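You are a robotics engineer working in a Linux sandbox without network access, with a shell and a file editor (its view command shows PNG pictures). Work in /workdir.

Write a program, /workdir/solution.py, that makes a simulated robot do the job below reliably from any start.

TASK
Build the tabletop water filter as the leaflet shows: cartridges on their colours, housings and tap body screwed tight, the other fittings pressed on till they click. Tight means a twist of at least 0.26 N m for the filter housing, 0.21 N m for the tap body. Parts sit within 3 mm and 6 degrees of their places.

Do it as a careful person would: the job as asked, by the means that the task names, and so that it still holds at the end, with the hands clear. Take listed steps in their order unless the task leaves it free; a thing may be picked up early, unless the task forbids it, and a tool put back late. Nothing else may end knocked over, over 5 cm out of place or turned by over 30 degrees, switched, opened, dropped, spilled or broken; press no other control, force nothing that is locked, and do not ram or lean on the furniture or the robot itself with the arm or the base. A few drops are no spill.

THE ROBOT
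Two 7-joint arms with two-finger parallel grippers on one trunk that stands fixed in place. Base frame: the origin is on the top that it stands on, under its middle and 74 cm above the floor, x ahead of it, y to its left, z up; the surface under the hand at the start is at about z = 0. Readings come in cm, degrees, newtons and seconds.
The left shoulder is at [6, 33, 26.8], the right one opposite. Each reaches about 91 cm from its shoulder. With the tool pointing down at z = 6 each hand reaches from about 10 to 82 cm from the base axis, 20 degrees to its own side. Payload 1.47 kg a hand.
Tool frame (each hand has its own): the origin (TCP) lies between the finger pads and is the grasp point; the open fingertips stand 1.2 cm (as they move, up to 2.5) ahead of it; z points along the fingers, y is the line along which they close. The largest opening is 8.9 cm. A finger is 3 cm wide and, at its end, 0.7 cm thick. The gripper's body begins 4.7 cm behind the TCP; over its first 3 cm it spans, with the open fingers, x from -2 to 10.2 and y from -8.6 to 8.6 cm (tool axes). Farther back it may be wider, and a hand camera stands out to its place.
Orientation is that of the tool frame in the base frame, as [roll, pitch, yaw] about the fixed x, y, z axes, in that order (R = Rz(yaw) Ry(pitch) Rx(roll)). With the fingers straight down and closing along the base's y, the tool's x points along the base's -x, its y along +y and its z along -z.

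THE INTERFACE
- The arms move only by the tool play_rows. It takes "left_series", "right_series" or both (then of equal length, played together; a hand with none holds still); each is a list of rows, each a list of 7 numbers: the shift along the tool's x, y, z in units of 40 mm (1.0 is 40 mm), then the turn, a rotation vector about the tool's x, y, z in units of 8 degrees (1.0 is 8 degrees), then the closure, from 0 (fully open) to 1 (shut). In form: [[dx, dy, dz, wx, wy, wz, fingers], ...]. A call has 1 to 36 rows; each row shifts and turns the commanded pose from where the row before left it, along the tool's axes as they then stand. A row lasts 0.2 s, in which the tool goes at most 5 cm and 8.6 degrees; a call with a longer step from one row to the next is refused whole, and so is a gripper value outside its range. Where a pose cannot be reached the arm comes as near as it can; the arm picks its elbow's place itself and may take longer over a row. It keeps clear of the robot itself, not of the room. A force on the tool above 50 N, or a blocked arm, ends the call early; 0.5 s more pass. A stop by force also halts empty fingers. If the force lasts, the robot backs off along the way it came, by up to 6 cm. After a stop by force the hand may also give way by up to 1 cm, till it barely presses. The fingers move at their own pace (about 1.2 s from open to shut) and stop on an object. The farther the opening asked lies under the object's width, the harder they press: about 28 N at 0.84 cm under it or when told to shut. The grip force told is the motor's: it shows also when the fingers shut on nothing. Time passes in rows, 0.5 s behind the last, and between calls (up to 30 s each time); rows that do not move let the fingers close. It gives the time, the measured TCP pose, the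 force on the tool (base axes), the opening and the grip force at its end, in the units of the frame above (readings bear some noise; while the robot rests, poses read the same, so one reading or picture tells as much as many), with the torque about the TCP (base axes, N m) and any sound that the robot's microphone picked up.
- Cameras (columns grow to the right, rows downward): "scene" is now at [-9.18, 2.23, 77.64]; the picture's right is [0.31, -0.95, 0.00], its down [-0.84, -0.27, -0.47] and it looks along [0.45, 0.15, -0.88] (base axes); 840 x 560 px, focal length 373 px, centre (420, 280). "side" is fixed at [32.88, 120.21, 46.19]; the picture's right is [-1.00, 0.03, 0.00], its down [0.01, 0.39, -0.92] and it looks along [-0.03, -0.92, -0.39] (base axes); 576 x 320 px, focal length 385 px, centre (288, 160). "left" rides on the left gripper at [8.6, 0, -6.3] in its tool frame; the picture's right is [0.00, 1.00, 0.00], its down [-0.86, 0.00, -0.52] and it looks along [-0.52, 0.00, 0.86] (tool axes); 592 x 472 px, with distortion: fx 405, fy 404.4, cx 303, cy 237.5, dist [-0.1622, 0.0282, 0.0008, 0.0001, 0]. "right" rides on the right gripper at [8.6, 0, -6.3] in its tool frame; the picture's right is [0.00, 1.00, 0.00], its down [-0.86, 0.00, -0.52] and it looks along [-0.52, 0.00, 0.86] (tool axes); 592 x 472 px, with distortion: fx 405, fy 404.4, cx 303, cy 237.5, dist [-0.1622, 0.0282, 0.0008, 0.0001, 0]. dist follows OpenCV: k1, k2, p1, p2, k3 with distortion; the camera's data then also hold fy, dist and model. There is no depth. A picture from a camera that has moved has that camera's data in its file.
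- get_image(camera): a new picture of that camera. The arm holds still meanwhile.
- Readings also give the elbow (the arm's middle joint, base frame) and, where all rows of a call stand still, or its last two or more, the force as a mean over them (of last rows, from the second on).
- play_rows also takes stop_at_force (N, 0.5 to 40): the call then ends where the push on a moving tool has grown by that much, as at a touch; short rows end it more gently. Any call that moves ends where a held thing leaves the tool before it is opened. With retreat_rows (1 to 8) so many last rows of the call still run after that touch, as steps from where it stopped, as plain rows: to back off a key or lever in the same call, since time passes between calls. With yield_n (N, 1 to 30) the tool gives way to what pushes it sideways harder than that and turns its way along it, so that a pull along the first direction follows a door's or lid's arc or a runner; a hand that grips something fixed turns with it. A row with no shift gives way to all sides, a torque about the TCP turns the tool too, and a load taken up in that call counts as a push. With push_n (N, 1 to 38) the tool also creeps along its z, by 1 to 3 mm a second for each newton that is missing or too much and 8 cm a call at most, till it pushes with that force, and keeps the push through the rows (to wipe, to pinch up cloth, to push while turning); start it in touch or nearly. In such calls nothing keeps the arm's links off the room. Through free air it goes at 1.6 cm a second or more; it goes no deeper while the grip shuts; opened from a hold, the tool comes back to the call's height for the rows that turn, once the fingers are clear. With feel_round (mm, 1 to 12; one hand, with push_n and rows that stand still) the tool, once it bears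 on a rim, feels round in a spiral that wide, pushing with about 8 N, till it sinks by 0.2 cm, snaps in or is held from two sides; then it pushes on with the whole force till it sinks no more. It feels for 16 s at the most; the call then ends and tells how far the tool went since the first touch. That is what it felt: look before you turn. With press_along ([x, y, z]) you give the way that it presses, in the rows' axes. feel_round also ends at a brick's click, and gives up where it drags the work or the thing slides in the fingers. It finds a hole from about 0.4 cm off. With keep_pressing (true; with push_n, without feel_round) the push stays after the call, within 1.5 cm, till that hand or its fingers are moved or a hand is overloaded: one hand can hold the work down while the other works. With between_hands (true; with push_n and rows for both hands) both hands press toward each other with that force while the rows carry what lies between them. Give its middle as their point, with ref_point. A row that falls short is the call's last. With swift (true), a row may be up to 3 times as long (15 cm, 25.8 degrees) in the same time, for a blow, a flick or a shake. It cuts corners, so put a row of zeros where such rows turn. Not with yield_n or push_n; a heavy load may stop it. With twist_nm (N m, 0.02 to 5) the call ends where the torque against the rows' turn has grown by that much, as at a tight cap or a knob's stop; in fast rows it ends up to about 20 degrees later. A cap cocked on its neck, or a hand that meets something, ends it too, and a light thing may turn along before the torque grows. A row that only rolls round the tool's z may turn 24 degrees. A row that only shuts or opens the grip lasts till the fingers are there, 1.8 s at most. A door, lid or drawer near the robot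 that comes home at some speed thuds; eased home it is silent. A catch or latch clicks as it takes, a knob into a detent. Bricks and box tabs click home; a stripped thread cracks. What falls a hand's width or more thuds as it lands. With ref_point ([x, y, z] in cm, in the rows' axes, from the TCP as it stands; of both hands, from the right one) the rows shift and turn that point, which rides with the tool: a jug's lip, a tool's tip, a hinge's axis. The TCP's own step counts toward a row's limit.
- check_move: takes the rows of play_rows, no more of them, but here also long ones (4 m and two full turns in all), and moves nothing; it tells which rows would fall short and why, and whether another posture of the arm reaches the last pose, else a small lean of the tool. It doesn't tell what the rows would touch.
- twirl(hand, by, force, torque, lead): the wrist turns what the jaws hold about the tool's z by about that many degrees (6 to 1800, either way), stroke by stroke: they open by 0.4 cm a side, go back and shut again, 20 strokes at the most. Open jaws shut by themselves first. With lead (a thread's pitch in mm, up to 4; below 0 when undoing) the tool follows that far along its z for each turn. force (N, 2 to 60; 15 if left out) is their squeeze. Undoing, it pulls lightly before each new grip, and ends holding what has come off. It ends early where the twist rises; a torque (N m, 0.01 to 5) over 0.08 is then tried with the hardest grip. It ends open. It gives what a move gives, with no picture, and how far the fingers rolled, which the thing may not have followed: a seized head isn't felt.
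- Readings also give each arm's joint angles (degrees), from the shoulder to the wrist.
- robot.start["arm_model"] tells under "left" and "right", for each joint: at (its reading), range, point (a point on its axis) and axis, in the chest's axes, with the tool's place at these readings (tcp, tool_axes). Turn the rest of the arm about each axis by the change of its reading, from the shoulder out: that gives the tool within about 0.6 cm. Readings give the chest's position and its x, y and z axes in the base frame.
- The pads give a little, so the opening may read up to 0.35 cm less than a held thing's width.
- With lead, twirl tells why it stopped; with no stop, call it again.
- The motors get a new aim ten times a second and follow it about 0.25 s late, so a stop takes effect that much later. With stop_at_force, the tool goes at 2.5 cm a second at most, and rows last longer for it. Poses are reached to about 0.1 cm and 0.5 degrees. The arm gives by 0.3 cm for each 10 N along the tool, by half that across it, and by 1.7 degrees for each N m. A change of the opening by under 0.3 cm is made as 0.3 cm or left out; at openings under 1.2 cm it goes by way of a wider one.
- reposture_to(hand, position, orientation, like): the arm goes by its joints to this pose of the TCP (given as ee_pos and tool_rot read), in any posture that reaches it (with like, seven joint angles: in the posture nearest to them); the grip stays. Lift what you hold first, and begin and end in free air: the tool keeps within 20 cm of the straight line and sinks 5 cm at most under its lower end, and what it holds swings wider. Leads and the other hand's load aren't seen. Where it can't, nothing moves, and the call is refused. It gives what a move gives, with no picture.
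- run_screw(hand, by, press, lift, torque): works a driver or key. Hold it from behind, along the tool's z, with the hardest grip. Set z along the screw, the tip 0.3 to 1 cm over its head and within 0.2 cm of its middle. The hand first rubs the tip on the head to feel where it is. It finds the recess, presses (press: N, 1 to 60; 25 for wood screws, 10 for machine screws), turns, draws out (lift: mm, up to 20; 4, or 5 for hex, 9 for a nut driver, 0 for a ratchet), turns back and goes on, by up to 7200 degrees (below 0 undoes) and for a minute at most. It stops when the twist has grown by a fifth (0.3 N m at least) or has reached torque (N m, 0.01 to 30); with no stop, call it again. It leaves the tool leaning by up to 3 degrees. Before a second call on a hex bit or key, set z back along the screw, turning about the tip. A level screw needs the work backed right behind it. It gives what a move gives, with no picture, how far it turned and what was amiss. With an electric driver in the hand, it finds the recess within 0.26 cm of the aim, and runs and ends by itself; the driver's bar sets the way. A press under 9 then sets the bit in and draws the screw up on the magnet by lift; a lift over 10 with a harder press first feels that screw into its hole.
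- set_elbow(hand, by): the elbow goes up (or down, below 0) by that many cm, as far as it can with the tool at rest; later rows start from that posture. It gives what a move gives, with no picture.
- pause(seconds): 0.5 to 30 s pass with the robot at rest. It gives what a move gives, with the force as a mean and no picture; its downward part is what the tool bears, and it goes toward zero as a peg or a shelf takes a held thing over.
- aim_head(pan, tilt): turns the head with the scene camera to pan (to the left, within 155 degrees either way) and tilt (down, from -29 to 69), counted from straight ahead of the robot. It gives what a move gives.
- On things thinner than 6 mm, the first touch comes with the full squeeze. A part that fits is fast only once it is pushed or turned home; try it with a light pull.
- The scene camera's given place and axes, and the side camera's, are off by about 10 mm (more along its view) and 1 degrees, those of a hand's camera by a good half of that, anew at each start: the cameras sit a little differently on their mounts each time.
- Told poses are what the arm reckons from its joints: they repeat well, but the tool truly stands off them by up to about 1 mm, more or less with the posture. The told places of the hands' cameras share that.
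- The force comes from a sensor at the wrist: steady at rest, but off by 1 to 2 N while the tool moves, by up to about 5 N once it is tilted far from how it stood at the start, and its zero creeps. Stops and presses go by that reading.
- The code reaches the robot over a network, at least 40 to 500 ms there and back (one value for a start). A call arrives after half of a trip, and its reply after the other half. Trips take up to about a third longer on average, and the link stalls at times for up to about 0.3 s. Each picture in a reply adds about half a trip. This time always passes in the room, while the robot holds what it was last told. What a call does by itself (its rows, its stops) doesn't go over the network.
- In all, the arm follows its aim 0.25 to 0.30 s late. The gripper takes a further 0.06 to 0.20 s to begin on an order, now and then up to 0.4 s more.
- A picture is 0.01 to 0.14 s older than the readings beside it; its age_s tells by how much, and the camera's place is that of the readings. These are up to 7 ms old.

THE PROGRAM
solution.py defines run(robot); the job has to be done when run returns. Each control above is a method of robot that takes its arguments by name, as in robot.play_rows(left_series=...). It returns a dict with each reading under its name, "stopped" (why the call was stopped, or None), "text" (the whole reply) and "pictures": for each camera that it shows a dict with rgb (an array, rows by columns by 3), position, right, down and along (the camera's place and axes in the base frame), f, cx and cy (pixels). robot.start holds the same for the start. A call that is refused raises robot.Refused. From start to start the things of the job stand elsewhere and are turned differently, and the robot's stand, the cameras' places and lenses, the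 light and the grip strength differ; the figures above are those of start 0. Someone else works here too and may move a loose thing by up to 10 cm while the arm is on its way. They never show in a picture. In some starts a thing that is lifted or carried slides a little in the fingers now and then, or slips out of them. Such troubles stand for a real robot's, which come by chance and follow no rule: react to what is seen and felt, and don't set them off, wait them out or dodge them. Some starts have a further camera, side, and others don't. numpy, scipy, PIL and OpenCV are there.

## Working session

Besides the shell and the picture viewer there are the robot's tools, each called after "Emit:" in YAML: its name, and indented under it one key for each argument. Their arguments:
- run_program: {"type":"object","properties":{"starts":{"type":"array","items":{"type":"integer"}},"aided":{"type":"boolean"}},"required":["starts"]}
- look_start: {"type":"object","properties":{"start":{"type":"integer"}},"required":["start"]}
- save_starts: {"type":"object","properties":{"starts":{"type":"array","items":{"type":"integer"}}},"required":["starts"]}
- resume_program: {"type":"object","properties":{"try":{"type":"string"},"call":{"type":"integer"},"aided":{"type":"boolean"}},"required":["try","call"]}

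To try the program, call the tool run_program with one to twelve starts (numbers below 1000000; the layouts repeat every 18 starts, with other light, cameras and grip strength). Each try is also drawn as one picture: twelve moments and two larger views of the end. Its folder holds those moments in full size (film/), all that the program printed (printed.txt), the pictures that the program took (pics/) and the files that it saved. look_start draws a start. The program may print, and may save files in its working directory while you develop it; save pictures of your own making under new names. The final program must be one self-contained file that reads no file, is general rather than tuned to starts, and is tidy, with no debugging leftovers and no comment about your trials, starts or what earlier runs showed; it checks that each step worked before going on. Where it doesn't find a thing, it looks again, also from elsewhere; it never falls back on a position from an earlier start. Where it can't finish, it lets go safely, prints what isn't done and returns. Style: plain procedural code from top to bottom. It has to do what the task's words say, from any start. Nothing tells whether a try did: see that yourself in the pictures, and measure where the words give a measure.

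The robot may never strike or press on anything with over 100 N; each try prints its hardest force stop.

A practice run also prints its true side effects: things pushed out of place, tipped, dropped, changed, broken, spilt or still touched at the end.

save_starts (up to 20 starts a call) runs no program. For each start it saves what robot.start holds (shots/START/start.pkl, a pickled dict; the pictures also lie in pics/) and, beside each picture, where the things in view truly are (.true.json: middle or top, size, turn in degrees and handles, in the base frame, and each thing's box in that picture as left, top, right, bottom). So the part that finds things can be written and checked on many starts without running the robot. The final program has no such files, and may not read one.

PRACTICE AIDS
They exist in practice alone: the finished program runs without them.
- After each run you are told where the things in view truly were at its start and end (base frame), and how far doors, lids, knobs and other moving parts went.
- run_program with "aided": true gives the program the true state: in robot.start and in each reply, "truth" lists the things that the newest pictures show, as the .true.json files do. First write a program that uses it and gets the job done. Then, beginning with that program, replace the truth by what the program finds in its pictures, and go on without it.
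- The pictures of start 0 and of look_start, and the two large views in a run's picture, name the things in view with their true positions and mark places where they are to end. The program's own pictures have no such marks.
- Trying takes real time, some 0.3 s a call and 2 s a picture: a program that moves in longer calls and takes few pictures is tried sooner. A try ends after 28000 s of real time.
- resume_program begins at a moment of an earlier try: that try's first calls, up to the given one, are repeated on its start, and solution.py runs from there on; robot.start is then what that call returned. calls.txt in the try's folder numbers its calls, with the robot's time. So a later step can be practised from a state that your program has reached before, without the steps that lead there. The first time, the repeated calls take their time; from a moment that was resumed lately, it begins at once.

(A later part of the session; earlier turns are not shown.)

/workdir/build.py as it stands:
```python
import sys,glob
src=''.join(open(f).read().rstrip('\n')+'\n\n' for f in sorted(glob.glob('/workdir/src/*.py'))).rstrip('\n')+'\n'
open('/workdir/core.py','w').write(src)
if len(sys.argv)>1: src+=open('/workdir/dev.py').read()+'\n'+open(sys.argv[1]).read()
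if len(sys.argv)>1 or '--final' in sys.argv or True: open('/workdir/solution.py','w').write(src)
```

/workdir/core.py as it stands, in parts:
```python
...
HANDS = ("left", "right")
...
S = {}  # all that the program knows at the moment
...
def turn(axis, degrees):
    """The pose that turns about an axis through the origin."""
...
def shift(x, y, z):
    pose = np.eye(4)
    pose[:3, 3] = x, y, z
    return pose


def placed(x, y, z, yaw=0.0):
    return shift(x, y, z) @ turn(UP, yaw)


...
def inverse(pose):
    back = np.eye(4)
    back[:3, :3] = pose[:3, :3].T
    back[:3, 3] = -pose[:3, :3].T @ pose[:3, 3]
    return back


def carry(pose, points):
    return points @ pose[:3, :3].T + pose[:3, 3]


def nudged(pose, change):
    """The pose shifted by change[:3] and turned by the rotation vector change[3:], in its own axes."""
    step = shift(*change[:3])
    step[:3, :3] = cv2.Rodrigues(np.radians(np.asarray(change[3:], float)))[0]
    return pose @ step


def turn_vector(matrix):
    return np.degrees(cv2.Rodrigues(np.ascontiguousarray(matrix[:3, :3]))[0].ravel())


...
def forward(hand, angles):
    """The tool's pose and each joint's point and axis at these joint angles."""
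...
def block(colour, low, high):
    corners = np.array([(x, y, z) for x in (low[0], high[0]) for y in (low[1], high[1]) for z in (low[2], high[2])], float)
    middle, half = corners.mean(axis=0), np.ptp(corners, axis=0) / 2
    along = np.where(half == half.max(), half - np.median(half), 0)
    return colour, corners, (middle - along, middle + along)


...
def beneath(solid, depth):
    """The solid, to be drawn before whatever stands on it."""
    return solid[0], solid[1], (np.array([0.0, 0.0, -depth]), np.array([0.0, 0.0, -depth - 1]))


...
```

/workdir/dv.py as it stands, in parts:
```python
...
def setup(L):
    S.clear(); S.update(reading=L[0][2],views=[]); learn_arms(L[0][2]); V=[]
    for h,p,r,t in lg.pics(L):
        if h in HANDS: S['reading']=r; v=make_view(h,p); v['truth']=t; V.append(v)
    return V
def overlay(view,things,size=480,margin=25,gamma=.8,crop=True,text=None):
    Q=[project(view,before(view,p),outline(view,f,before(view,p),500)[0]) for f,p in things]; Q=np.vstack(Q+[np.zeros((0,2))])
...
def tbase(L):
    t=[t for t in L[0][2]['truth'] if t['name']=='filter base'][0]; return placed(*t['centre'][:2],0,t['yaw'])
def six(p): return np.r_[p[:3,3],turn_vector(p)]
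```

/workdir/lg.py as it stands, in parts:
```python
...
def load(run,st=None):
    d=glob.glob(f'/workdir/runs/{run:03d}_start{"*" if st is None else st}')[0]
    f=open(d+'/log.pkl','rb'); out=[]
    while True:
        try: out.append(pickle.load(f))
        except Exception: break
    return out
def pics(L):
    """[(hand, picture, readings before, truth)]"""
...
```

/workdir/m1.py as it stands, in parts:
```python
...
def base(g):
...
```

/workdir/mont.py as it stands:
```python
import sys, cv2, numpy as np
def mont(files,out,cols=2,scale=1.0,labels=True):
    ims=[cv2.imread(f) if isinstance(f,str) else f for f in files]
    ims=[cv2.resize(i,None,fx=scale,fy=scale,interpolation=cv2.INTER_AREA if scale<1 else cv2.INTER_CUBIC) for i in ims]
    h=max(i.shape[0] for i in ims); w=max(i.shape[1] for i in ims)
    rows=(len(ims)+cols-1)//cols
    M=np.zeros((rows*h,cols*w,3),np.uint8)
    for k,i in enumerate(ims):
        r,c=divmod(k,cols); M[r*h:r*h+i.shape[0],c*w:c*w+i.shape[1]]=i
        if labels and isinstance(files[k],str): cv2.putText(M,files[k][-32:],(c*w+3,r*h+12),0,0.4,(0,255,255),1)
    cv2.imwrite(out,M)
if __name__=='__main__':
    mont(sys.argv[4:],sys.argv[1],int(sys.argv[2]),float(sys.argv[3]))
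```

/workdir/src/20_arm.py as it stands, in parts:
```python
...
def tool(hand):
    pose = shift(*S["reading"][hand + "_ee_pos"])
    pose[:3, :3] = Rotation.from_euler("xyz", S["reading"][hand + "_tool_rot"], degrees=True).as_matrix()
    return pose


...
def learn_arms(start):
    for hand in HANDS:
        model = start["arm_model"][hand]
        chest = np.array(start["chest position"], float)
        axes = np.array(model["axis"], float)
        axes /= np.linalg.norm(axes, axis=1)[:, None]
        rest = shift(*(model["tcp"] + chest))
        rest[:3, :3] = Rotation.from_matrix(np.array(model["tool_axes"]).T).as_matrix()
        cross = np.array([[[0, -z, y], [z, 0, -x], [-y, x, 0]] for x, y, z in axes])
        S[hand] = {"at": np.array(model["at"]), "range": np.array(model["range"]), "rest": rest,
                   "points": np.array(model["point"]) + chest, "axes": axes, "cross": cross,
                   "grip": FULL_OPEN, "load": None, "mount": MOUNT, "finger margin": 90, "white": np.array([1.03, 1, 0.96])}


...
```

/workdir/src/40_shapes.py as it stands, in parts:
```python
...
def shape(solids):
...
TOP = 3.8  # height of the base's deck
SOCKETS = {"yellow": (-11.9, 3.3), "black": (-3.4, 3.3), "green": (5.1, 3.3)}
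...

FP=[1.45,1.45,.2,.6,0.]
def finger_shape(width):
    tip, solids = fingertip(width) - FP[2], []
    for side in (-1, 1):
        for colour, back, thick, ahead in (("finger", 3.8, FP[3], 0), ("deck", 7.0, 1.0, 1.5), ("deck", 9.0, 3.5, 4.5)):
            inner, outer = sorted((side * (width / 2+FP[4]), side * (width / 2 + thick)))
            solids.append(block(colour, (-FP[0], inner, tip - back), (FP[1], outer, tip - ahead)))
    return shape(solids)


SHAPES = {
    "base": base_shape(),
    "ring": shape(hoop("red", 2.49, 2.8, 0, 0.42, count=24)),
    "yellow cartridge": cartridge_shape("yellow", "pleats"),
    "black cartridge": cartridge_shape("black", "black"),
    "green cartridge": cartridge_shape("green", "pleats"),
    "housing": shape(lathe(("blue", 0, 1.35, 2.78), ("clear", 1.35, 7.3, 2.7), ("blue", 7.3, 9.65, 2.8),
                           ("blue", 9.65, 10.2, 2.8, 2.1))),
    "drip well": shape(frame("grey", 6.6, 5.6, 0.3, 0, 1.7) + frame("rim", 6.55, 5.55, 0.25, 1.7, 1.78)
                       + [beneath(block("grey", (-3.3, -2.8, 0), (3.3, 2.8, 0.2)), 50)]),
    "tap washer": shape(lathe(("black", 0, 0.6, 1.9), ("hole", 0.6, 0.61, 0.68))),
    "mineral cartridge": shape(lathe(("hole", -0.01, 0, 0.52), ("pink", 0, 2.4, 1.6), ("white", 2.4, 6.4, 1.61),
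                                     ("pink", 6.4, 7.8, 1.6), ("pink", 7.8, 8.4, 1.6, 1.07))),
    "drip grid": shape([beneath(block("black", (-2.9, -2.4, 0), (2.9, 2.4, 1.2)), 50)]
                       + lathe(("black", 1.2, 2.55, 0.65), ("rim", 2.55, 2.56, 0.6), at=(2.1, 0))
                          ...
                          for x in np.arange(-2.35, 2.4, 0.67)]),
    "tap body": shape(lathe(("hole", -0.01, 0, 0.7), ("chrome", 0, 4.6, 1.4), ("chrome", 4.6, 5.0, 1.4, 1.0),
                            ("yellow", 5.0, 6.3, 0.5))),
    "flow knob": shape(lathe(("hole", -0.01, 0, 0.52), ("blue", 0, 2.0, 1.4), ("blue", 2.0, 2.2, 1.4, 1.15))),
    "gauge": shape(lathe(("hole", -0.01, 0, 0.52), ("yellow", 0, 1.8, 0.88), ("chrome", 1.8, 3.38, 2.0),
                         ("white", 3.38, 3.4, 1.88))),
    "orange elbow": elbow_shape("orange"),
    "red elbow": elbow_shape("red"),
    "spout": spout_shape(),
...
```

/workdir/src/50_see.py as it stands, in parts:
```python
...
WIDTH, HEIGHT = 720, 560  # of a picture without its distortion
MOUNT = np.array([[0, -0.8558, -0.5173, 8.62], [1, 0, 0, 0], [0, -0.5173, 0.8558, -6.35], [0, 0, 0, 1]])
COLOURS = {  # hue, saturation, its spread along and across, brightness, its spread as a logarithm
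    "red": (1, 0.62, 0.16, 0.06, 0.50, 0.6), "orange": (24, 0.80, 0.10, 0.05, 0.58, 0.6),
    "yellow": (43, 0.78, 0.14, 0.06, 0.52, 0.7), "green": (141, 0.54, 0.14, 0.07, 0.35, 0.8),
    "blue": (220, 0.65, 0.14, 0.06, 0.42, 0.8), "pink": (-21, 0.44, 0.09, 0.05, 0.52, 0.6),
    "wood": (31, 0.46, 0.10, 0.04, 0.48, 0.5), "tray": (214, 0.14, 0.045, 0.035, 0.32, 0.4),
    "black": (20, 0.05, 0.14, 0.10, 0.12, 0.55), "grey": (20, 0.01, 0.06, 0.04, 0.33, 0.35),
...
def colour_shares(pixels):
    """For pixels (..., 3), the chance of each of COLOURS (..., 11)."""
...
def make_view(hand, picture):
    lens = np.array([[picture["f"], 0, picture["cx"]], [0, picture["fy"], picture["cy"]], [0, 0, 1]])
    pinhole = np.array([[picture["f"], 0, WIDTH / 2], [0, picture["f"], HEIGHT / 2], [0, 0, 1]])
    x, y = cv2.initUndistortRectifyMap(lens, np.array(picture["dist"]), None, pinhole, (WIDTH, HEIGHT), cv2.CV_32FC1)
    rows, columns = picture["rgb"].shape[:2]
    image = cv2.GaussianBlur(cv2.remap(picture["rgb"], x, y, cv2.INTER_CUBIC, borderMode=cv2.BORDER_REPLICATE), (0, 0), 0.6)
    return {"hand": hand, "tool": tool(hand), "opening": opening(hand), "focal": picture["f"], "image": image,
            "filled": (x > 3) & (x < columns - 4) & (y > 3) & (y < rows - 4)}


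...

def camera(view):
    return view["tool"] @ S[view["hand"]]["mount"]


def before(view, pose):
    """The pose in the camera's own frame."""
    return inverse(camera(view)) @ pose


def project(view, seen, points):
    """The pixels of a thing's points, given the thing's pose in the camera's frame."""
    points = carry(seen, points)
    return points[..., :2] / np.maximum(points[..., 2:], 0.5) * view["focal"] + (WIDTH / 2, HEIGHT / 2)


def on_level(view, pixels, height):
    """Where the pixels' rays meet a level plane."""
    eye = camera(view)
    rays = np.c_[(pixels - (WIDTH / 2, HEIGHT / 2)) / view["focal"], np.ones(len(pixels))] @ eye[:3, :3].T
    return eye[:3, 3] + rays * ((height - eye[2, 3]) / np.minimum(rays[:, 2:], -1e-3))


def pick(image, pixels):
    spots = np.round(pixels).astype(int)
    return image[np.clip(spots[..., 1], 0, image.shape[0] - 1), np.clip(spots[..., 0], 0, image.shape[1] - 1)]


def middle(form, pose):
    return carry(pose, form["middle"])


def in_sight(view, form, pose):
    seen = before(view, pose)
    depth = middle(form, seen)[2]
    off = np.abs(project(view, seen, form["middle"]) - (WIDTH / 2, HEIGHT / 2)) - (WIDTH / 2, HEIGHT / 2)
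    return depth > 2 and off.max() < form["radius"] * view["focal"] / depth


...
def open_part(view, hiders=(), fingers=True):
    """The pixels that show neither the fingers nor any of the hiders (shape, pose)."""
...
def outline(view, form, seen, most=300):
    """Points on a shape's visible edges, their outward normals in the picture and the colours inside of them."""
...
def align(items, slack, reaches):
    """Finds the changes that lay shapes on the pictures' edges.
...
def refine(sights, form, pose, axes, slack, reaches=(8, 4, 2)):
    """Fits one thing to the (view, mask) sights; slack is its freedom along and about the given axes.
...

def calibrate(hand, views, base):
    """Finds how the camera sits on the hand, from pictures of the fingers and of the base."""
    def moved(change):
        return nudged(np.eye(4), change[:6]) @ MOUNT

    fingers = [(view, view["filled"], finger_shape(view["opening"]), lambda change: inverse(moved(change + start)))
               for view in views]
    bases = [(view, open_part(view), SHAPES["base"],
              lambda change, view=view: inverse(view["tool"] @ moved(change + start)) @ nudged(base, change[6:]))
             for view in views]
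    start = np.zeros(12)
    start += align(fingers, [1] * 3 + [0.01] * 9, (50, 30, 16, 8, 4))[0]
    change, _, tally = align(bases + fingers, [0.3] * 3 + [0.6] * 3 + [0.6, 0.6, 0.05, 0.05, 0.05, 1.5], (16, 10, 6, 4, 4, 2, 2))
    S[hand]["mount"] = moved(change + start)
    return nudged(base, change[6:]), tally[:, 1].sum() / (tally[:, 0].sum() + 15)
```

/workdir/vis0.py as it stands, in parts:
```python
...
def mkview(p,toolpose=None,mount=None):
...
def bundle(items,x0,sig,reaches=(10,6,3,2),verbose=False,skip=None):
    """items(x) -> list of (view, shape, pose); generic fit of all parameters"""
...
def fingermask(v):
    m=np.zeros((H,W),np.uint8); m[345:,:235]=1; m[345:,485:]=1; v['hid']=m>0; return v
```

```bash
cd /workdir && sed -i 's/\[0.6, 0.6, 0.05, 0.05, 0.05, 1.5\]/[0.6, 0.6, 0.3, 0.05, 0.05, 1.5]/' src/50_see.py && python3 build.py x/survey.py && cat > t3.py <<'EOF'
from dv import *
R=[]
for st in range(12):
    L=lg.load(6,st); V=setup(L); P=lg.pics(L); row=[]
    for h,ix in (('right',range(8,11)),('left',range(11,14))):
        off=[]
        for i in range(14):
            if V[i]['hand']!=h: continue
            pic=P[i][1]; cam=np.eye(4); cam[:3,:3]=np.stack([pic['right'],pic['down'],pic['along']],1); cam[:3,3]=pic['position']; t=cam@inverse(MOUNT); off.append(t[:3,3]-V[i]['tool'][:3,3]); V[i]['tool']=t
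        b,q=calibrate(h,[V[i] for i in ix],tbase(L)); o=np.median(off,0)
        e=b[:3,3]-(tbase(L)@shift(-.1,.2,0))[:3,3]; row.append((e,o)); R.append(np.r_[e,e-o])
    print(st,*row[0],'|',*row[1])
R=np.array(R); print(R.mean(0),R.std(0))
EOF
python3 t3.py
```

```text
0 [-0.23  0.01 -0.02] [-0.15  0.01  0.01] | [-0.06 -0.   -0.16] [-0.01 -0.01 -0.14]
1 [ 0.12  0.18 -0.04] [ 0.06  0.11 -0.01] | [ 0.12  0.07 -0.13] [ 0.    0.02 -0.14]
2 [-0.21 -0.17  0.01] [-0.18 -0.11  0.01] | [-0.01 -0.07 -0.23] [ 0.02 -0.06 -0.16]
3 [ 0.08  0.13 -0.03] [ 0.12  0.1  -0.01] | [-0.01  0.02 -0.18] [-0.    0.01 -0.15]
4 [ 0.12 -0.05 -0.08] [ 0.14  0.06 -0.01] | [ 0.02  0.07 -0.15] [ 0.03  0.03 -0.13]
5 [-0.15  0.03  0.09] [-0.19 -0.04 -0.01] | [-0.04 -0.11 -0.2 ] [-0.01 -0.03 -0.16]
6 [-0.13 -0.07 -0.01] [-0.17 -0.09 -0.01] | [-0.02 -0.05 -0.21] [-0.02 -0.04 -0.13]
7 [-0.09  0.09 -0.01] [-0.15  0.04 -0.01] | [ 0.06  0.09 -0.18] [-0.01 -0.01 -0.15]
8 [-0.04 -0.05 -0.02] [-0.14  0.    0.  ] | [ 0.02 -0.07 -0.14] [-0.01 -0.03 -0.11]
9 [-0.11 -0.04 -0.07] [-0.1  -0.11  0.  ] | [ 0.01  0.06 -0.19] [ 0.03  0.01 -0.14]
10 [-0.16  0.   -0.05] [-0.16  0.02 -0.01] | [ 0.05 -0.06 -0.16] [-0.02 -0.04 -0.14]
11 [ 0.13 -0.09 -0.05] [ 0.11 -0.13 -0.  ] | [ 0.05 -0.08 -0.13] [ 0.04  0.01 -0.13]
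[-0.02 -0.01 -0.1   0.01  0.01 -0.03] [0.1  0.08 0.08 0.05 0.06 0.04]
```

```bash
cd /workdir && cat > t4.py <<'EOF'
from dv import *
for st in (0,2,5,9,10,11):
    L=lg.load(6,st); V=setup(L); P=lg.pics(L)
    for h in HANDS:
        off=[]
        for i in range(14):
            if V[i]['hand']!=h: continue
            pic=P[i][1]; cam=np.eye(4); cam[:3,:3]=np.stack([pic['right'],pic['down'],pic['along']],1); cam[:3,3]=pic['position']; t=cam@inverse(MOUNT)
            fk=forward(h,np.array(P[i][2][h+'_joint angles']))[0]
            off.append(np.r_[t[:3,3]-V[i]['tool'][:3,3],turn_vector(t@inverse(V[i]['tool'])),fk[:3,3]-V[i]['tool'][:3,3],turn_vector(fk@inverse(t))])
        print(st,h[0],np.median(off,0),np.std(off,0))
EOF
python3 t4.py
```

```text
0 l [-0.01 -0.01 -0.14  0.05  0.07 -0.03 -0.01  0.01  0.02 -0.07 -0.08  0.05] [0.03 0.02 0.03 0.08 0.06 0.09 0.02 0.03 0.04 0.09 0.07 0.09]
0 r [-0.15  0.01  0.01  0.06  0.02 -0.02 -0.    0.01  0.02 -0.03 -0.06 -0.  ] [0.01 0.02 0.03 0.06 0.06 0.08 0.02 0.02 0.05 0.07 0.04 0.08]
2 l [ 0.02 -0.06 -0.16  0.01 -0.05  0.05  0.02  0.02 -0.    0.    0.03 -0.01] [0.02 0.03 0.03 0.05 0.06 0.06 0.03 0.02 0.02 0.05 0.08 0.04]
2 r [-0.18 -0.11  0.01  0.02 -0.03  0.02 -0.01  0.02 -0.02  0.04  0.03 -0.03] [0.02 0.02 0.04 0.05 0.06 0.05 0.01 0.02 0.03 0.04 0.04 0.07]
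5 l [-0.01 -0.03 -0.16  0.01  0.04  0.   -0.01 -0.   -0.03  0.01 -0.    0.01] [0.03 0.03 0.05 0.03 0.03 0.1  0.02 0.03 0.04 0.06 0.03 0.09]
5 r [-0.19 -0.04 -0.01  0.04  0.04  0.05 -0.02 -0.01 -0.01 -0.03  0.01 -0.04] [0.04 0.02 0.02 0.07 0.07 0.05 0.02 0.02 0.01 0.05 0.08 0.08]
9 l [ 0.03  0.01 -0.14  0.2   0.02  0.11  0.01  0.01  0.   -0.17 -0.01 -0.14] [0.04 0.05 0.03 0.14 0.06 0.14 0.02 0.02 0.03 0.15 0.06 0.15]
9 r [-0.1  -0.11  0.    0.22 -0.01  0.04  0.02  0.01  0.03 -0.18 -0.01 -0.09] [0.02 0.03 0.03 0.06 0.07 0.05 0.03 0.02 0.03 0.05 0.09 0.05]
10 l [-0.02 -0.04 -0.14 -0.13 -0.03  0.04 -0.    0.01  0.01  0.13 -0.01 -0.05] [0.05 0.01 0.02 0.08 0.17 0.13 0.02 0.02 0.03 0.08 0.14 0.11]
10 r [-0.16  0.02 -0.01 -0.1   0.04  0.04  0.02 -0.    0.03  0.09 -0.09 -0.01] [0.02 0.02 0.02 0.06 0.08 0.1  0.02 0.02 0.03 0.05 0.1  0.1 ]
11 l [ 0.04  0.01 -0.13 -0.04  0.07 -0.05  0.03  0.03  0.04  0.01 -0.08  0.08] [0.04 0.04 0.02 0.14 0.07 0.11 0.02 0.03 0.02 0.11 0.05 0.11]
11 r [ 0.11 -0.13 -0.   -0.05  0.05  0.01  0.01 -0.01  0.04 -0.03 -0.11  0.09] [0.02 0.01 0.01 0.06 0.08 0.08 0.02 0.04 0.03 0.06 0.09 0.1 ]
```

```bash
cd /workdir
python3 - <<'EOF'
s=open('src/40_shapes.py').read()
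s=s.replace("FP=[1.45,1.45,.2,.6,0.]\n","").replace("FP[2]","0.2").replace("FP[3]","0.6").replace("side * (width / 2+FP[4])","side * width / 2").replace("-FP[0]","-1.45").replace("FP[1]","1.45")
open('src/40_shapes.py','w').write(s)
s=open('src/20_arm.py').read()
s=s.replace('''"mount": MOUNT, "finger margin": 90, "white": np.array([1.03, 1, 0.96])}''','''"mount": MOUNT, "bias": np.eye(4),
                   "finger margin": 90, "white": np.array([1.03, 1, 0.96], np.float32)}''')
open('src/20_arm.py','w').write(s)
s=open('src/50_see.py').read()
s=s.replace('''    return {"hand": hand, "tool": tool(hand), "opening"''','''    eye = shift(*picture["position"])
    eye[:3, :3] = Rotation.from_matrix(np.array([picture["right"], picture["down"], picture["along"]]).T).as_matrix()
    return {"hand": hand, "told": eye @ inverse(MOUNT), "read": tool(hand), "opening"''')
s=s.replace('''def camera(view):
    return view["tool"] @ S[view["hand"]]["mount"]
''','''def tool_of(view):
    """The tool's pose at a picture: the camera's told place is finer than the reading, but has a steady bias."""
    bias = S[view["hand"]]["bias"]
    pose = bias @ view["told"]
    pose[:3, 3] = view["told"][:3, 3] + bias[:3, 3]
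    return pose


def camera(view):
    return tool_of(view) @ S[view["hand"]]["mount"]
''')
a=s.index('def calibrate')
s=s[:a]+'''def calibrate(hand, views, base):
    """Finds how the camera sits on the hand, and its colour cast, from pictures of the fingers and of the base."""
    def mount(change):
        return nudged(np.eye(4), change[:6] + start) @ MOUNT

    S[hand]["bias"] = nudged(np.eye(4), np.median(
        [np.r_[view["read"][:3, 3] - view["told"][:3, 3], turn_vector(view["read"] @ inverse(view["told"]))]
         for view in S["views"] if view["hand"] == hand], axis=0))
    fingers = [(view, view["filled"], finger_shape(view["opening"]), lambda change: inverse(mount(change)))
               for view in views]
    bases = [(view, open_part(view), SHAPES["base"],
              lambda change, pose=tool_of(view): inverse(pose @ mount(change)) @ nudged(base, change[6:]))
             for view in views]
    start = np.zeros(6)
    start = align(fingers, [1] * 3 + [0.01] * 3, (50, 30, 16, 8, 4))[0]
    change, _, tally = align(bases + fingers, [0.3] * 3 + [0.6] * 3 + [0.8, 0.8, 0.05, 0.05, 0.05, 2],
                             (22, 14, 8, 6, 4, 4, 2, 2))
    S[hand]["mount"], S[hand]["finger margin"], base = mount(change), 9, nudged(base, change[6:])
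    deck = np.array([(x, -2.0, TOP) for x in range(-15, 5)])
    pixels = np.vstack([pick(view["image"], project(view, before(view, base), deck)) for view in views]) + 1.0
    S[hand]["white"] = np.median(pixels / pixels[:, 1:2], axis=0).astype(np.float32)
    return base, tally[:len(views), 1].sum() / (tally[:len(views), 0].sum() + 15)
'''
open('src/50_see.py','w').write(s)
s=open('dv.py').read().replace("    return V\n","    S['views']=V; return V\n",1); open('dv.py','w').write(s)
EOF
cat > src/60_find.py <<'EOF'

# ---------------------------------------------------------------- finding things

def lying(radius, middle_height, sense=1):
    """A rest on the side, with the thing's top toward +x (or -x)."""
    return shift(0, 0, radius) @ turn((0, 1, 0), 90 * sense) @ shift(0, 0, -middle_height)


STANDING = np.eye(4)
LOOKS = {  # a telling colour, where on the thing it is, the size of that patch, and the ways the thing may rest
    "base": ("green", (*SOCKETS["green"], TOP), 1.2, [STANDING]),
    "housing": ("blue", (0, 0, 9), 1.5, [STANDING, lying(2.8, 5.1)]),
    "green cartridge": ("green", (0, 0, 8.6), 1.0, [STANDING, lying(1.9, 4.6)]),
    "yellow cartridge": ("yellow", (0, 0, 8.6), 1.0, [STANDING, lying(1.9, 4.6)]),
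    "mineral cartridge": ("pink", (0, 0, 7.4), 0.8, [STANDING, lying(1.6, 4.2)]),
    "ring": ("red", (0, 0, 0.2), 2.1, [STANDING]),
    "red elbow": ("red", (0, 0, 2), 0.7, [STANDING, lying(0.9, 1.7), lying(0.9, 1.7, -1)]),
    "orange elbow": ("orange", (0, 0, 2), 0.7, [STANDING, lying(0.9, 1.7), lying(0.9, 1.7, -1)]),
    "flow knob": ("blue", (0, 0, 1.8), 0.8, [STANDING]),
    "gauge": ("white", (0, 0, 3.4), 1.0, [STANDING]),
    "drip grid": ("black", (0, 0, 1.2), 1.5, [STANDING]),
    "black cartridge": ("black", (0, 0, 7), 1.2, [STANDING, lying(1.9, 4.6)]),
    "tap washer": ("black", (0, 0, 0.5), 1.0, [STANDING]),
    "tap body": ("yellow", (0, 0, 5.7), 0.4, [STANDING, lying(1.4, 2.5)]),
    "drip well": ("grey", (0, 0, 1.0), 2.0, [STANDING]),
    "spout": ("white", (3.35, 0, 10.2), 1.5, [STANDING]),
}
ROUND = {"housing", "green cartridge", "yellow cartridge", "black cartridge", "mineral cartridge", "ring",
         "flow knob", "gauge", "tap washer", "tap body"}


def upright(pose):
    return pose[2, 2] > 0.9


def share_map(view, colour):
    """The chance of a colour all over the picture, at half its size."""
    if "shares" not in view:
        small = cv2.resize(view["image"], (WIDTH // 2, HEIGHT // 2), interpolation=cv2.INTER_AREA)
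        small = np.minimum(small / S[view["hand"]]["white"], 255).astype(int) // 4
        codes, where = np.unique(small @ (4096, 64, 1), return_inverse=True)
        table = colour_shares(np.stack([codes // 4096, codes // 64 % 64, codes % 64], axis=1) * 4 + 2)
        view["shares"] = (table * 255).astype(np.uint8), where.reshape(small.shape[:2]).astype(np.uint16)
    table, where = view["shares"]
    return table[where, list(COLOURS).index(colour)] / np.float32(255)


def hiders(view, kind, pose, things):
    """Those of the things that are nearer to the camera than this one."""
    eye = camera(view)[:3, 3]
    distance = np.linalg.norm(middle(SHAPES[kind], pose) - eye)
    return [(SHAPES[thing["kind"]], thing["pose"]) for thing in things if thing["kind"] != "base"
            and (kind == "base" or np.linalg.norm(middle(SHAPES[thing["kind"]], thing["pose"]) - eye) < distance)]


def edge_maps(view, low, high):
    """For a window of the picture: the strength of its edges in eight directions."""
    window = view["image"][low[1]:high[1], low[0]:high[0]].astype(np.float32)
    dx, dy = (cv2.Sobel(window, -1, *order, scale=0.25) for order in ((1, 0), (0, 1)))
    xx, xy, yy = ((a * b).sum(axis=2) for a, b in ((dx, dx), (dx, dy), (dy, dy)))
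    sharp = (xx + yy) / ((window.mean(axis=2) + 30) * 0.16) ** 2
    strength = sharp / (1 + sharp)
    return np.array([cv2.dilate(strength * ((c * c * xx + 2 * c * s * xy + s * s * yy) / (xx + yy + 1e-3)) ** 6, None)
                     for c, s, _ in map(heading, np.arange(8) * 22.5)], np.float32)


def slide(view, mask, form, poses, reach):
    """Slides each pose's outline over the picture by up to reach pixels; returns the best score and pose of each."""
    outlines = []
    for pose in poses:
        points, normals, colours = outline(view, form, before(view, pose), 110)
        outlines.append((project(view, before(view, pose), points), normals, colours))
    every = np.vstack([spots for spots, _, _ in outlines])
    if len(every) < 20:
        return []
    low, high = (every.min(axis=0) - reach - 6).astype(int), (every.max(axis=0) + reach + 7).astype(int)
    inner_low, inner_high = np.maximum(low, 0), np.minimum(high, (WIDTH, HEIGHT))
    window = np.s_[inner_low[1]:inner_high[1], inner_low[0]:inner_high[0]]
    border = [(inner_low[k] - low[k], high[k] - inner_high[k]) for k in (1, 0)]
    strengths = np.pad(edge_maps(view, inner_low, inner_high) * mask[window], [(0, 0)] + border)
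    shown = np.pad(mask[window], border).ravel()
    names = [colour for colour in set(form["colours"]) if colour in COLOURS]
    shares = np.array([np.pad(cv2.resize(share_map(view, colour), (WIDTH, HEIGHT))[window], border) for colour in names]
                      + [np.full(strengths.shape[1:], 0.4, np.float32)]).ravel()
    stride, size, wide = max(2, int(reach / 14)), shown.size, strengths.shape[2]
    moves = np.stack(np.meshgrid(*[np.arange(-int(reach), int(reach) + 1, stride)] * 2), axis=-1).reshape(-1, 2)
    results = []
    for pose, (spots, normals, colours) in zip(poses, outlines):
        on, inside = ((np.round(spots - low - k * normals).astype(int) @ (1, wide))[:, None] + moves @ (1, wide) for k in (0, 2))
        direction = np.round(np.arctan2(normals[:, 1], normals[:, 0]) * 8 / np.pi).astype(int) % 8
        layer = np.array([names.index(colour) if colour in names else len(names) for colour in colours], int)
        suits = np.minimum(0.15 + 1.5 * shares[inside + size * layer[:, None]], 1)
        scores = (strengths.ravel()[on + size * direction[:, None]] * suits).sum(axis=0) / (
            0.7 * shown[on].sum(axis=0) + 0.3 * len(spots) + 5)
        centre = middle(form, pose)
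        pixel = project(view, before(view, pose), form["middle"]) + moves[scores.argmax()]
        results.append((scores.max(), shift(*(on_level(view, pixel[None], centre[2])[0] - centre)) @ pose))
    return results


def settle(kind, pose, views, others, reaches=(6, 3, 2), rise=0.5, lean=0.3):
    """Fits a resting thing to all views that show it; returns its pose, the fit's quality and its spread."""
    form = SHAPES[kind]
    sights = [(view, open_part(view, hiders(view, kind, pose, others))) for view in views if in_sight(view, form, pose)]
    return refine(sights, form, pose, shift(*middle(form, pose)), [1, 1, rise, lean, lean, 10], reaches)


def patches(kind, view, mask):
    """Where the picture shows patches of a thing's telling colour: (strength, pixel) pairs."""
    colour, _, size, _ = LOOKS[kind]
    blur = size * view["focal"] / 2 / (camera(view)[2, 3] * 1.1)
    share = cv2.GaussianBlur(share_map(view, colour) * mask[::2, ::2], (0, 0), blur)
    span = 2 * int(blur) + 3
    rows, columns = np.nonzero((share >= cv2.dilate(share, np.ones((span, span), np.uint8))) & (share > 0.025))
    return [(share[row, column], np.array([column, row]) * 2.0) for row, column in zip(rows, columns)]


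def search(kind, views, others, count=1, allowed=None):
    """Looks for things of a kind that are not among the others; returns (quality, pose) of the best ones."""
    form, (_, key, size, rests) = SHAPES[kind], LOOKS[kind]
    known = [(SHAPES[thing["kind"]], thing["pose"]) for thing in others]
    leads = []
    for view in views:
        for strength, pixel in patches(kind, view, open_part(view, known)):
            spot = on_level(view, pixel[None], key[2] * 0.6)[0]
            if -10 < spot[0] < 75 and abs(spot[1]) < 90 and (allowed is None or allowed(spot)):
                leads.append((strength / (1 + np.linalg.norm(pixel - (WIDTH / 2, HEIGHT / 2)) / 600), view, pixel))
    found = []
    for _, view, pixel in sorted(leads, key=lambda lead: -lead[0])[:14 * count]:
        sure = [{"kind": kind, "pose": pose} for quality, pose in found if quality > 0.55]
        if len(sure) >= count:
            break
        if not pick(open_part(view, [(form, thing["pose"]) for thing in sure], False), pixel):
            continue
        ground = {"ring": 1.0, "tap washer": 1.0, "base": 0.0}.get(kind, 0.25)
        results = []
        for rest in rests:
            step = 360 if kind in ROUND and upright(rest) else 6 if kind == "base" else 12
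            poses = [placed(0, 0, ground, yaw) @ rest for yaw in range(0, 360, step)]
            spot = on_level(view, pixel[None], carry(poses[0], np.array(key))[2])[0]
            poses = [shift(*(spot - carry(pose, np.array(key)))) @ pose for pose in poses]
            reach = (1.2 + 1.2 * size) * view["focal"] / np.linalg.norm(spot - camera(view)[:3, 3])
            mask = open_part(view, hiders(view, kind, poses[0], others + sure))
            results += sorted(slide(view, mask, form, poses, reach), key=lambda result: -result[0])[:2]
        for score, pose in sorted(results, key=lambda result: -result[0])[:3]:
            if score > 0.22:
                pose = settle(kind, pose, [view], others + sure, (5, 3), 0.01)[0]
                pose, quality, _ = settle(kind, pose, views, others + sure)
                found.append((quality, pose))
        found = best_apart(form, found)
    return found[:count]


def best_apart(form, found):
    """The finds from best to worst, without those that overlap a better one."""
    kept = []
    for quality, pose in sorted(found, key=lambda find: -find[0]):
        if all(np.linalg.norm(middle(form, pose) - middle(form, other)) > 4.5 for _, other in kept):
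            kept.append((quality, pose))
    return kept
EOF
python3 build.py x/survey.py; cat > t5.py <<'EOF'
from dv import *
import sys
TN={'housing':'filter housing','ring':'sealing ring','gauge':'pressure gauge'}
ims=[]; ALL={}
for st in map(int,sys.argv[1:]):
    L=lg.load(6,st); V=setup(L); T=L[0][2]['truth']; t0=time.process_time()
    (q,b),=search('base',V[:8],[]); e=six(inverse(tbase(L))@b)
    b1,q1=calibrate('right',V[8:11],b); b2,q2=calibrate('left',V[11:14],b1)
    things=[{'kind':'base','pose':b2}]; line='%d base %.2f %s %.2f %.2f %.0fs'%(st,q,e[[0,1,5]].round(1),q1,q2,time.process_time()-t0)
    for kind in list(LOOKS)[1:]:
        t1=time.process_time(); F=search(kind,V,things,3 if kind in('ring','housing') else 1); line+=' |'+kind[:5]
        for q,p in F:
            c=middle(SHAPES[kind],p); d=[np.linalg.norm(c-t['centre']) for t in T if t['name']==TN.get(kind,kind)]
            line+=' %.2f'%q+('(%.1f)'%min(d) if d and min(d)>.25 else '')
            things.append({'kind':kind,'pose':p,'q':q})
            if kind in('tap body','spout','mineral cartridge','drip well') or q<.5:
                v=min([v for v in V if in_sight(v,SHAPES[kind],p)],key=lambda v:np.linalg.norm(project(v,before(v,p),SHAPES[kind]['middle'])-(360,230))); ims.append(overlay(v,[(SHAPES[kind],p)],230,12,text='%d %s %.2f'%(st,kind,q)))
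    print(line,'%.0fs'%(time.process_time()-t0)); ALL[st]=things
mont(ims,'v/a.png',8)
EOF
python3 t5.py 0 1 2 3
```

```text
0 base 0.50 [-0.1  0.5 -0.5] 0.74 0.75 4s |housi 0.66 0.55 0.53 |green 0.80 |yello 0.68 |miner 0.74 |ring 0.78 0.76 0.75 |red e 0.66 |orang 0.68 |flow  0.64 |gauge 0.58 |drip  0.70 |black 0.43(84.5) |tap w 0.64 |tap b 0.48 |drip  0.61 |spout 0.25 14s
1 base 0.42 [-0.5  0.   0.7] 0.72 0.78 4s |housi 0.77(0.3) 0.63 0.55 |green 0.67 |yello 0.62 |miner 0.56 |ring 0.77 0.72 0.71(0.3) |red e 0.61 |orang 0.57 |flow  0.63 |gauge 0.60 |drip  0.66 |black 0.77 |tap w 0.54 |tap b 0.52 |drip  0.17(131.0) |spout 0.33 11s
2 base 0.36 [-0.1 -0.3 -0.3] 0.71 0.70 4s |housi 0.62 0.54 0.53 |green 0.70 |yello 0.71 |miner 0.75 |ring 0.75 0.73 0.70 |red e 0.58 |orang 0.51(0.3) |flow  0.50 |gauge 0.48 |drip  0.76 |black 0.80 |tap w 0.57 |tap b 0.41 |drip  0.65 |spout 0.46 16s
3 base 0.54 [-0.6  0.6  1. ] 0.77 0.75 2s |housi 0.68 0.61 0.59 |green 0.70 |yello 0.72 |miner 0.76 |ring 0.75 0.75 0.74 |red e 0.72 |orang 0.72 |flow  0.70 |gauge 0.56 |drip  0.60(0.3) |black 0.83 |tap w 0.57 |tap b 0.58 |drip  0.26(45.4) |spout 0.35 8s
```

View /workdir/v/a.png

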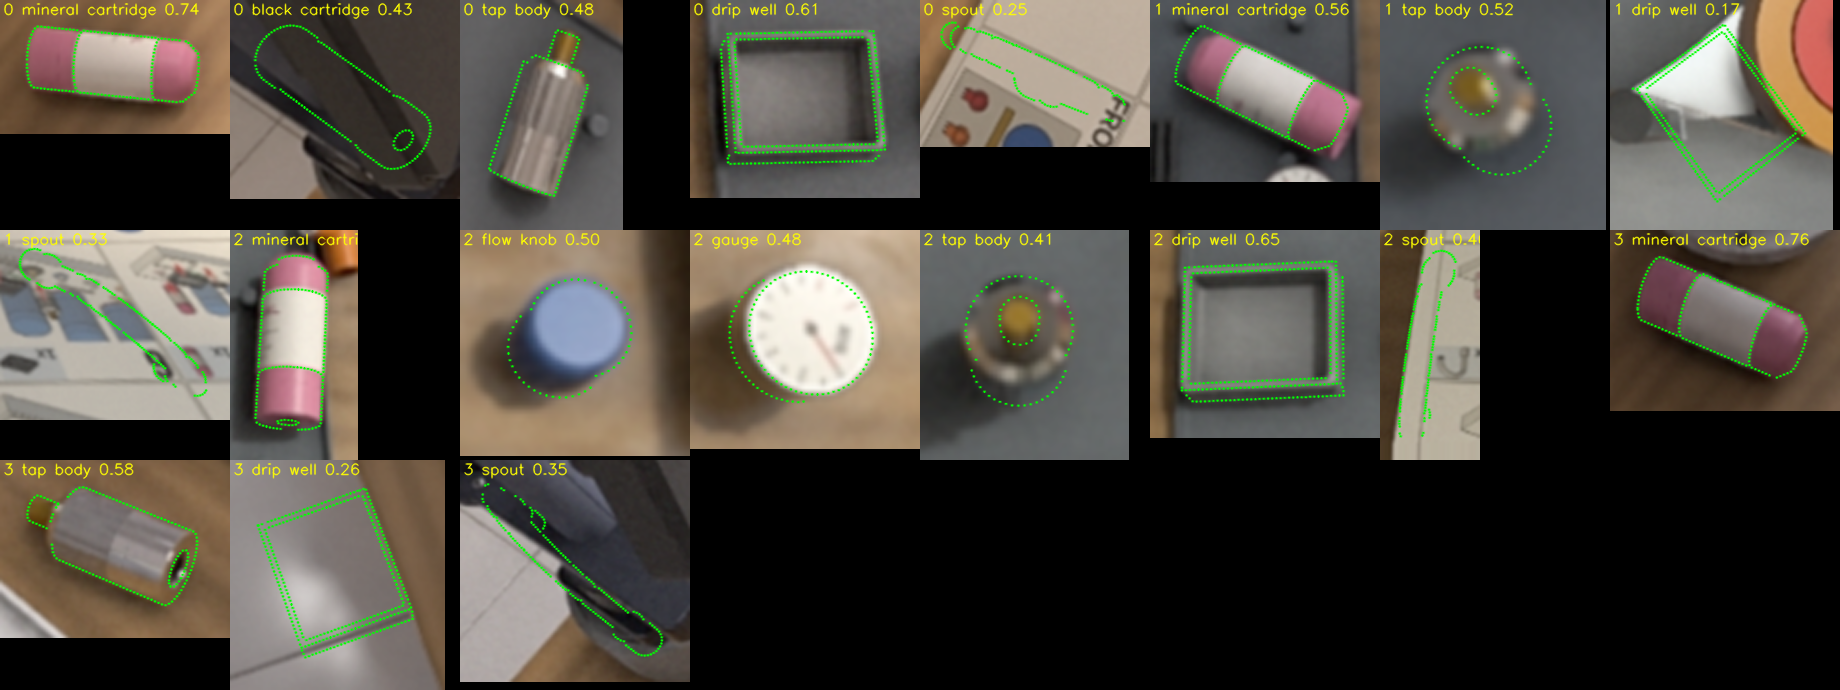

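```bash
cd /workdir && cat > t6.py <<'EOF'
from dv import *
import u
ims=[]
for st in (0,9):
    L=lg.load(6,st); V=setup(L); b1,q1=calibrate('right',V[8:11],tbase(L)); calibrate('left',V[11:14],tbase(L))
    for i in (1,2,7): ims.append(cv2.rotate(V[i]['image'][...,::-1],cv2.ROTATE_180))
for s in (0,9,13):
    p=u.start(s)['pictures']; ims.append(cv2.resize(p['side' if 'side' in p else 'scene']['rgb'][...,::-1],None,fx=1.25 if 'side' in p else .85,fy=1.25 if 'side' in p else .85))
mont(ims,'v/a.png',3,.8)
EOF
python3 t6.py
```

```text
(no output)
```

View /workdir/v/a.png

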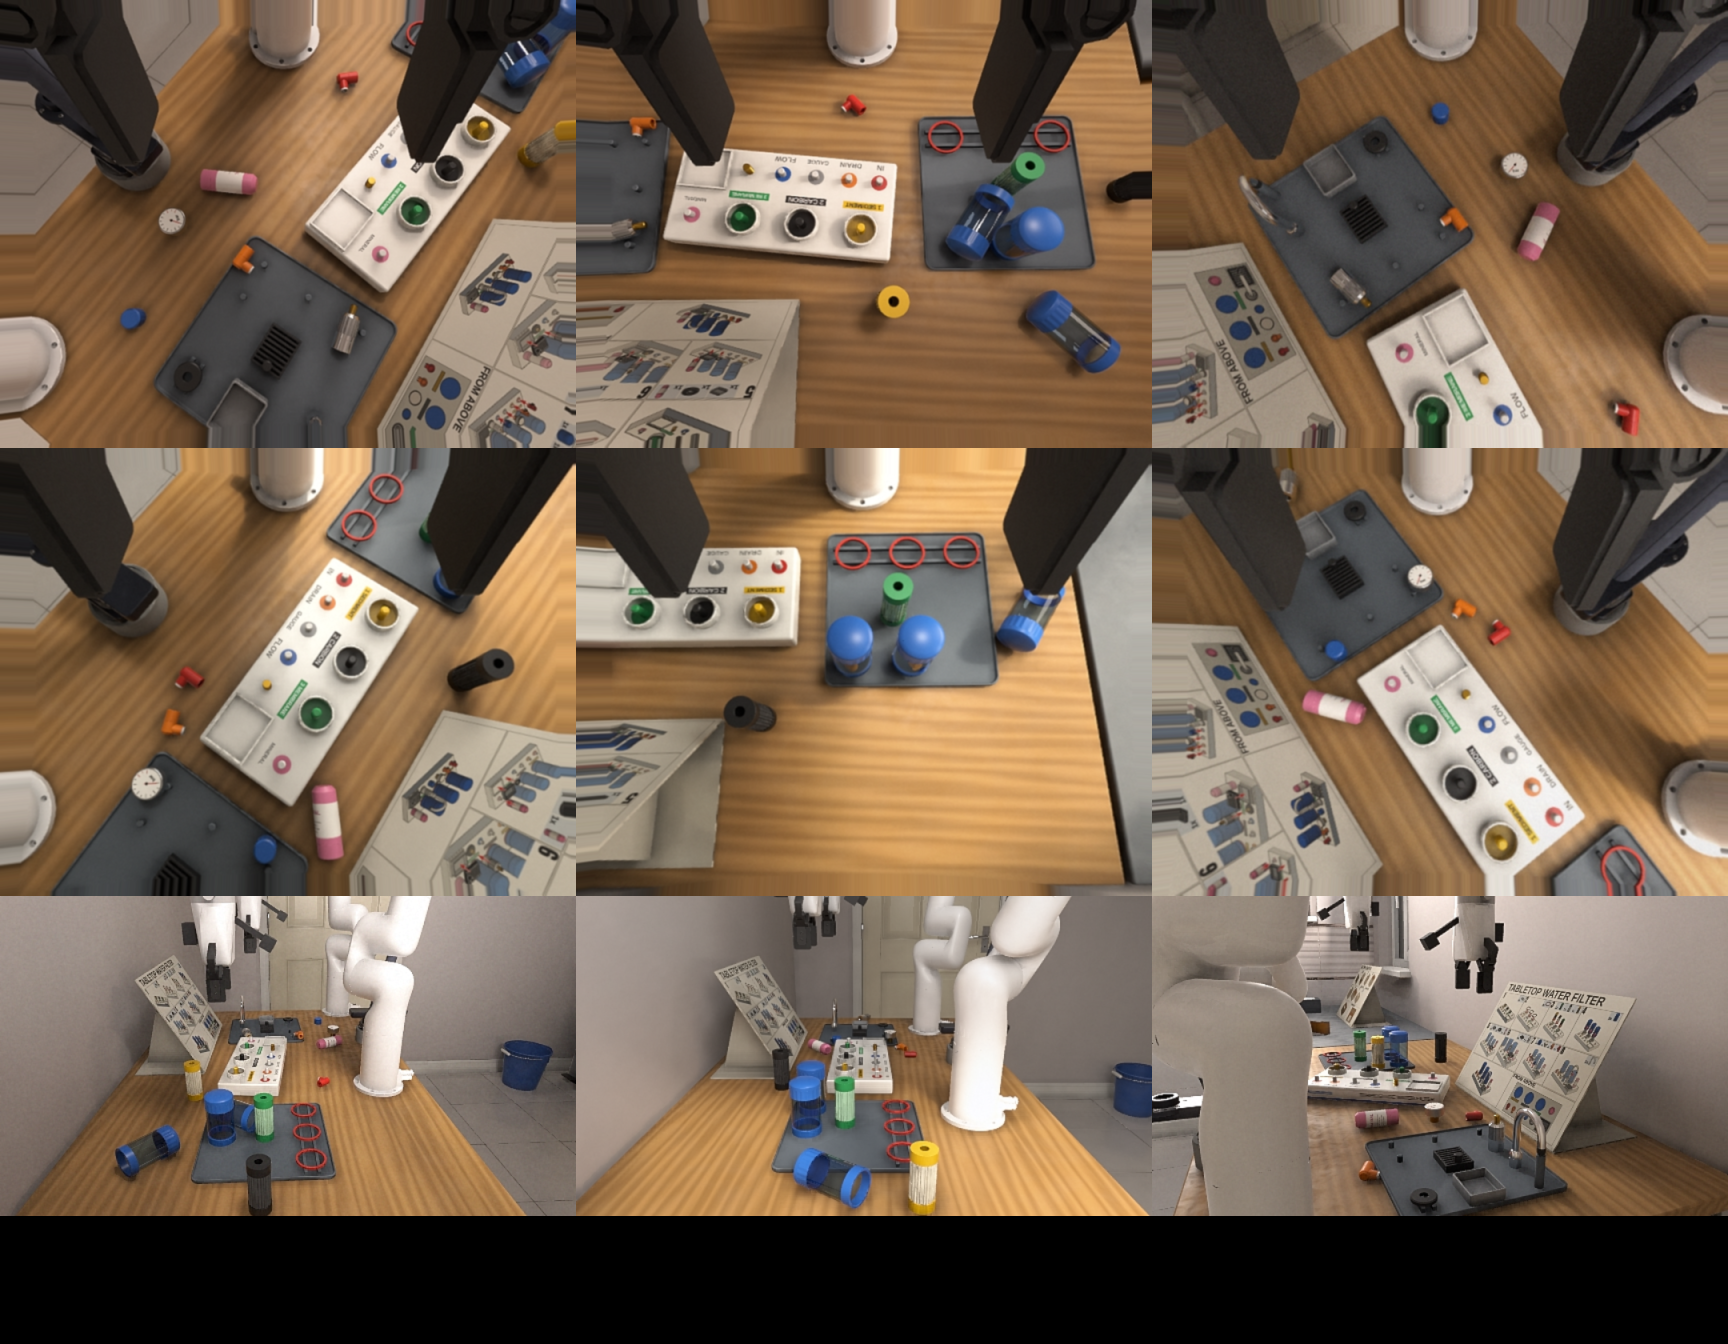

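```bash
cd /workdir && cat > t6.py <<'EOF'
from dv import *
import u,vis0
sets=[]
for st,(x,y) in ((0,(52,2.5)),(9,(48,-8.5))):
    L=lg.load(6,st); V=setup(L); b1,q1=calibrate('right',V[8:11],tbase(L)); calibrate('left',V[11:14],tbase(L))
    for v in V: v.update(camera=camera(v),img=v['image'].astype(np.float32),rgb=v['image'],valid=open_part(v),f=v['focal'])
    sets.append(([V[i] for i in (1,2,6,7)],x,y))
import m5
sets[0][0].extend([m5.fingermask(m5.mkview(u.pic(3,n),None,m5.MR)) for n in ('l0','l1','l2','l3','l4','l5','b0')])
def leaf(w,dx,h,d):
    pts=np.array([(a,s*w/2,c) for a,c in ((0,.1),(dx,h)) for s in (-1,1)],float)
    return shape([('white',pts,(pts[0],pts[1])),beneath(block('white',(0,-w/2,0),(d,w/2,.1)),300)])
def items(x):
    return [(v,leaf(*x[:4]),placed(x[4+3*i],x[5+3*i],0,x[6+3*i])) for i,(V,_,_) in enumerate(sets) for v in V]
x=np.array([42,17,25,19,52,2.5,0,48,-8.5,0.])
x=vis0.bundle(items,x,[1,1,1,1]+[1,1,1]*2,(30,24,16,10,6,3,2),True); print(x)
mont([vis0.overlay(v,[(s,p)],400,crop=False) for v,s,p in items(x)],'v/a.png',5)
EOF
python3 t6.py
```

```text
n 3559 good 0.4 med 0.47
[41.757 16.772 25.15  19.249 52.509  1.946  2.209 47.506 -8.169  0.465]
```

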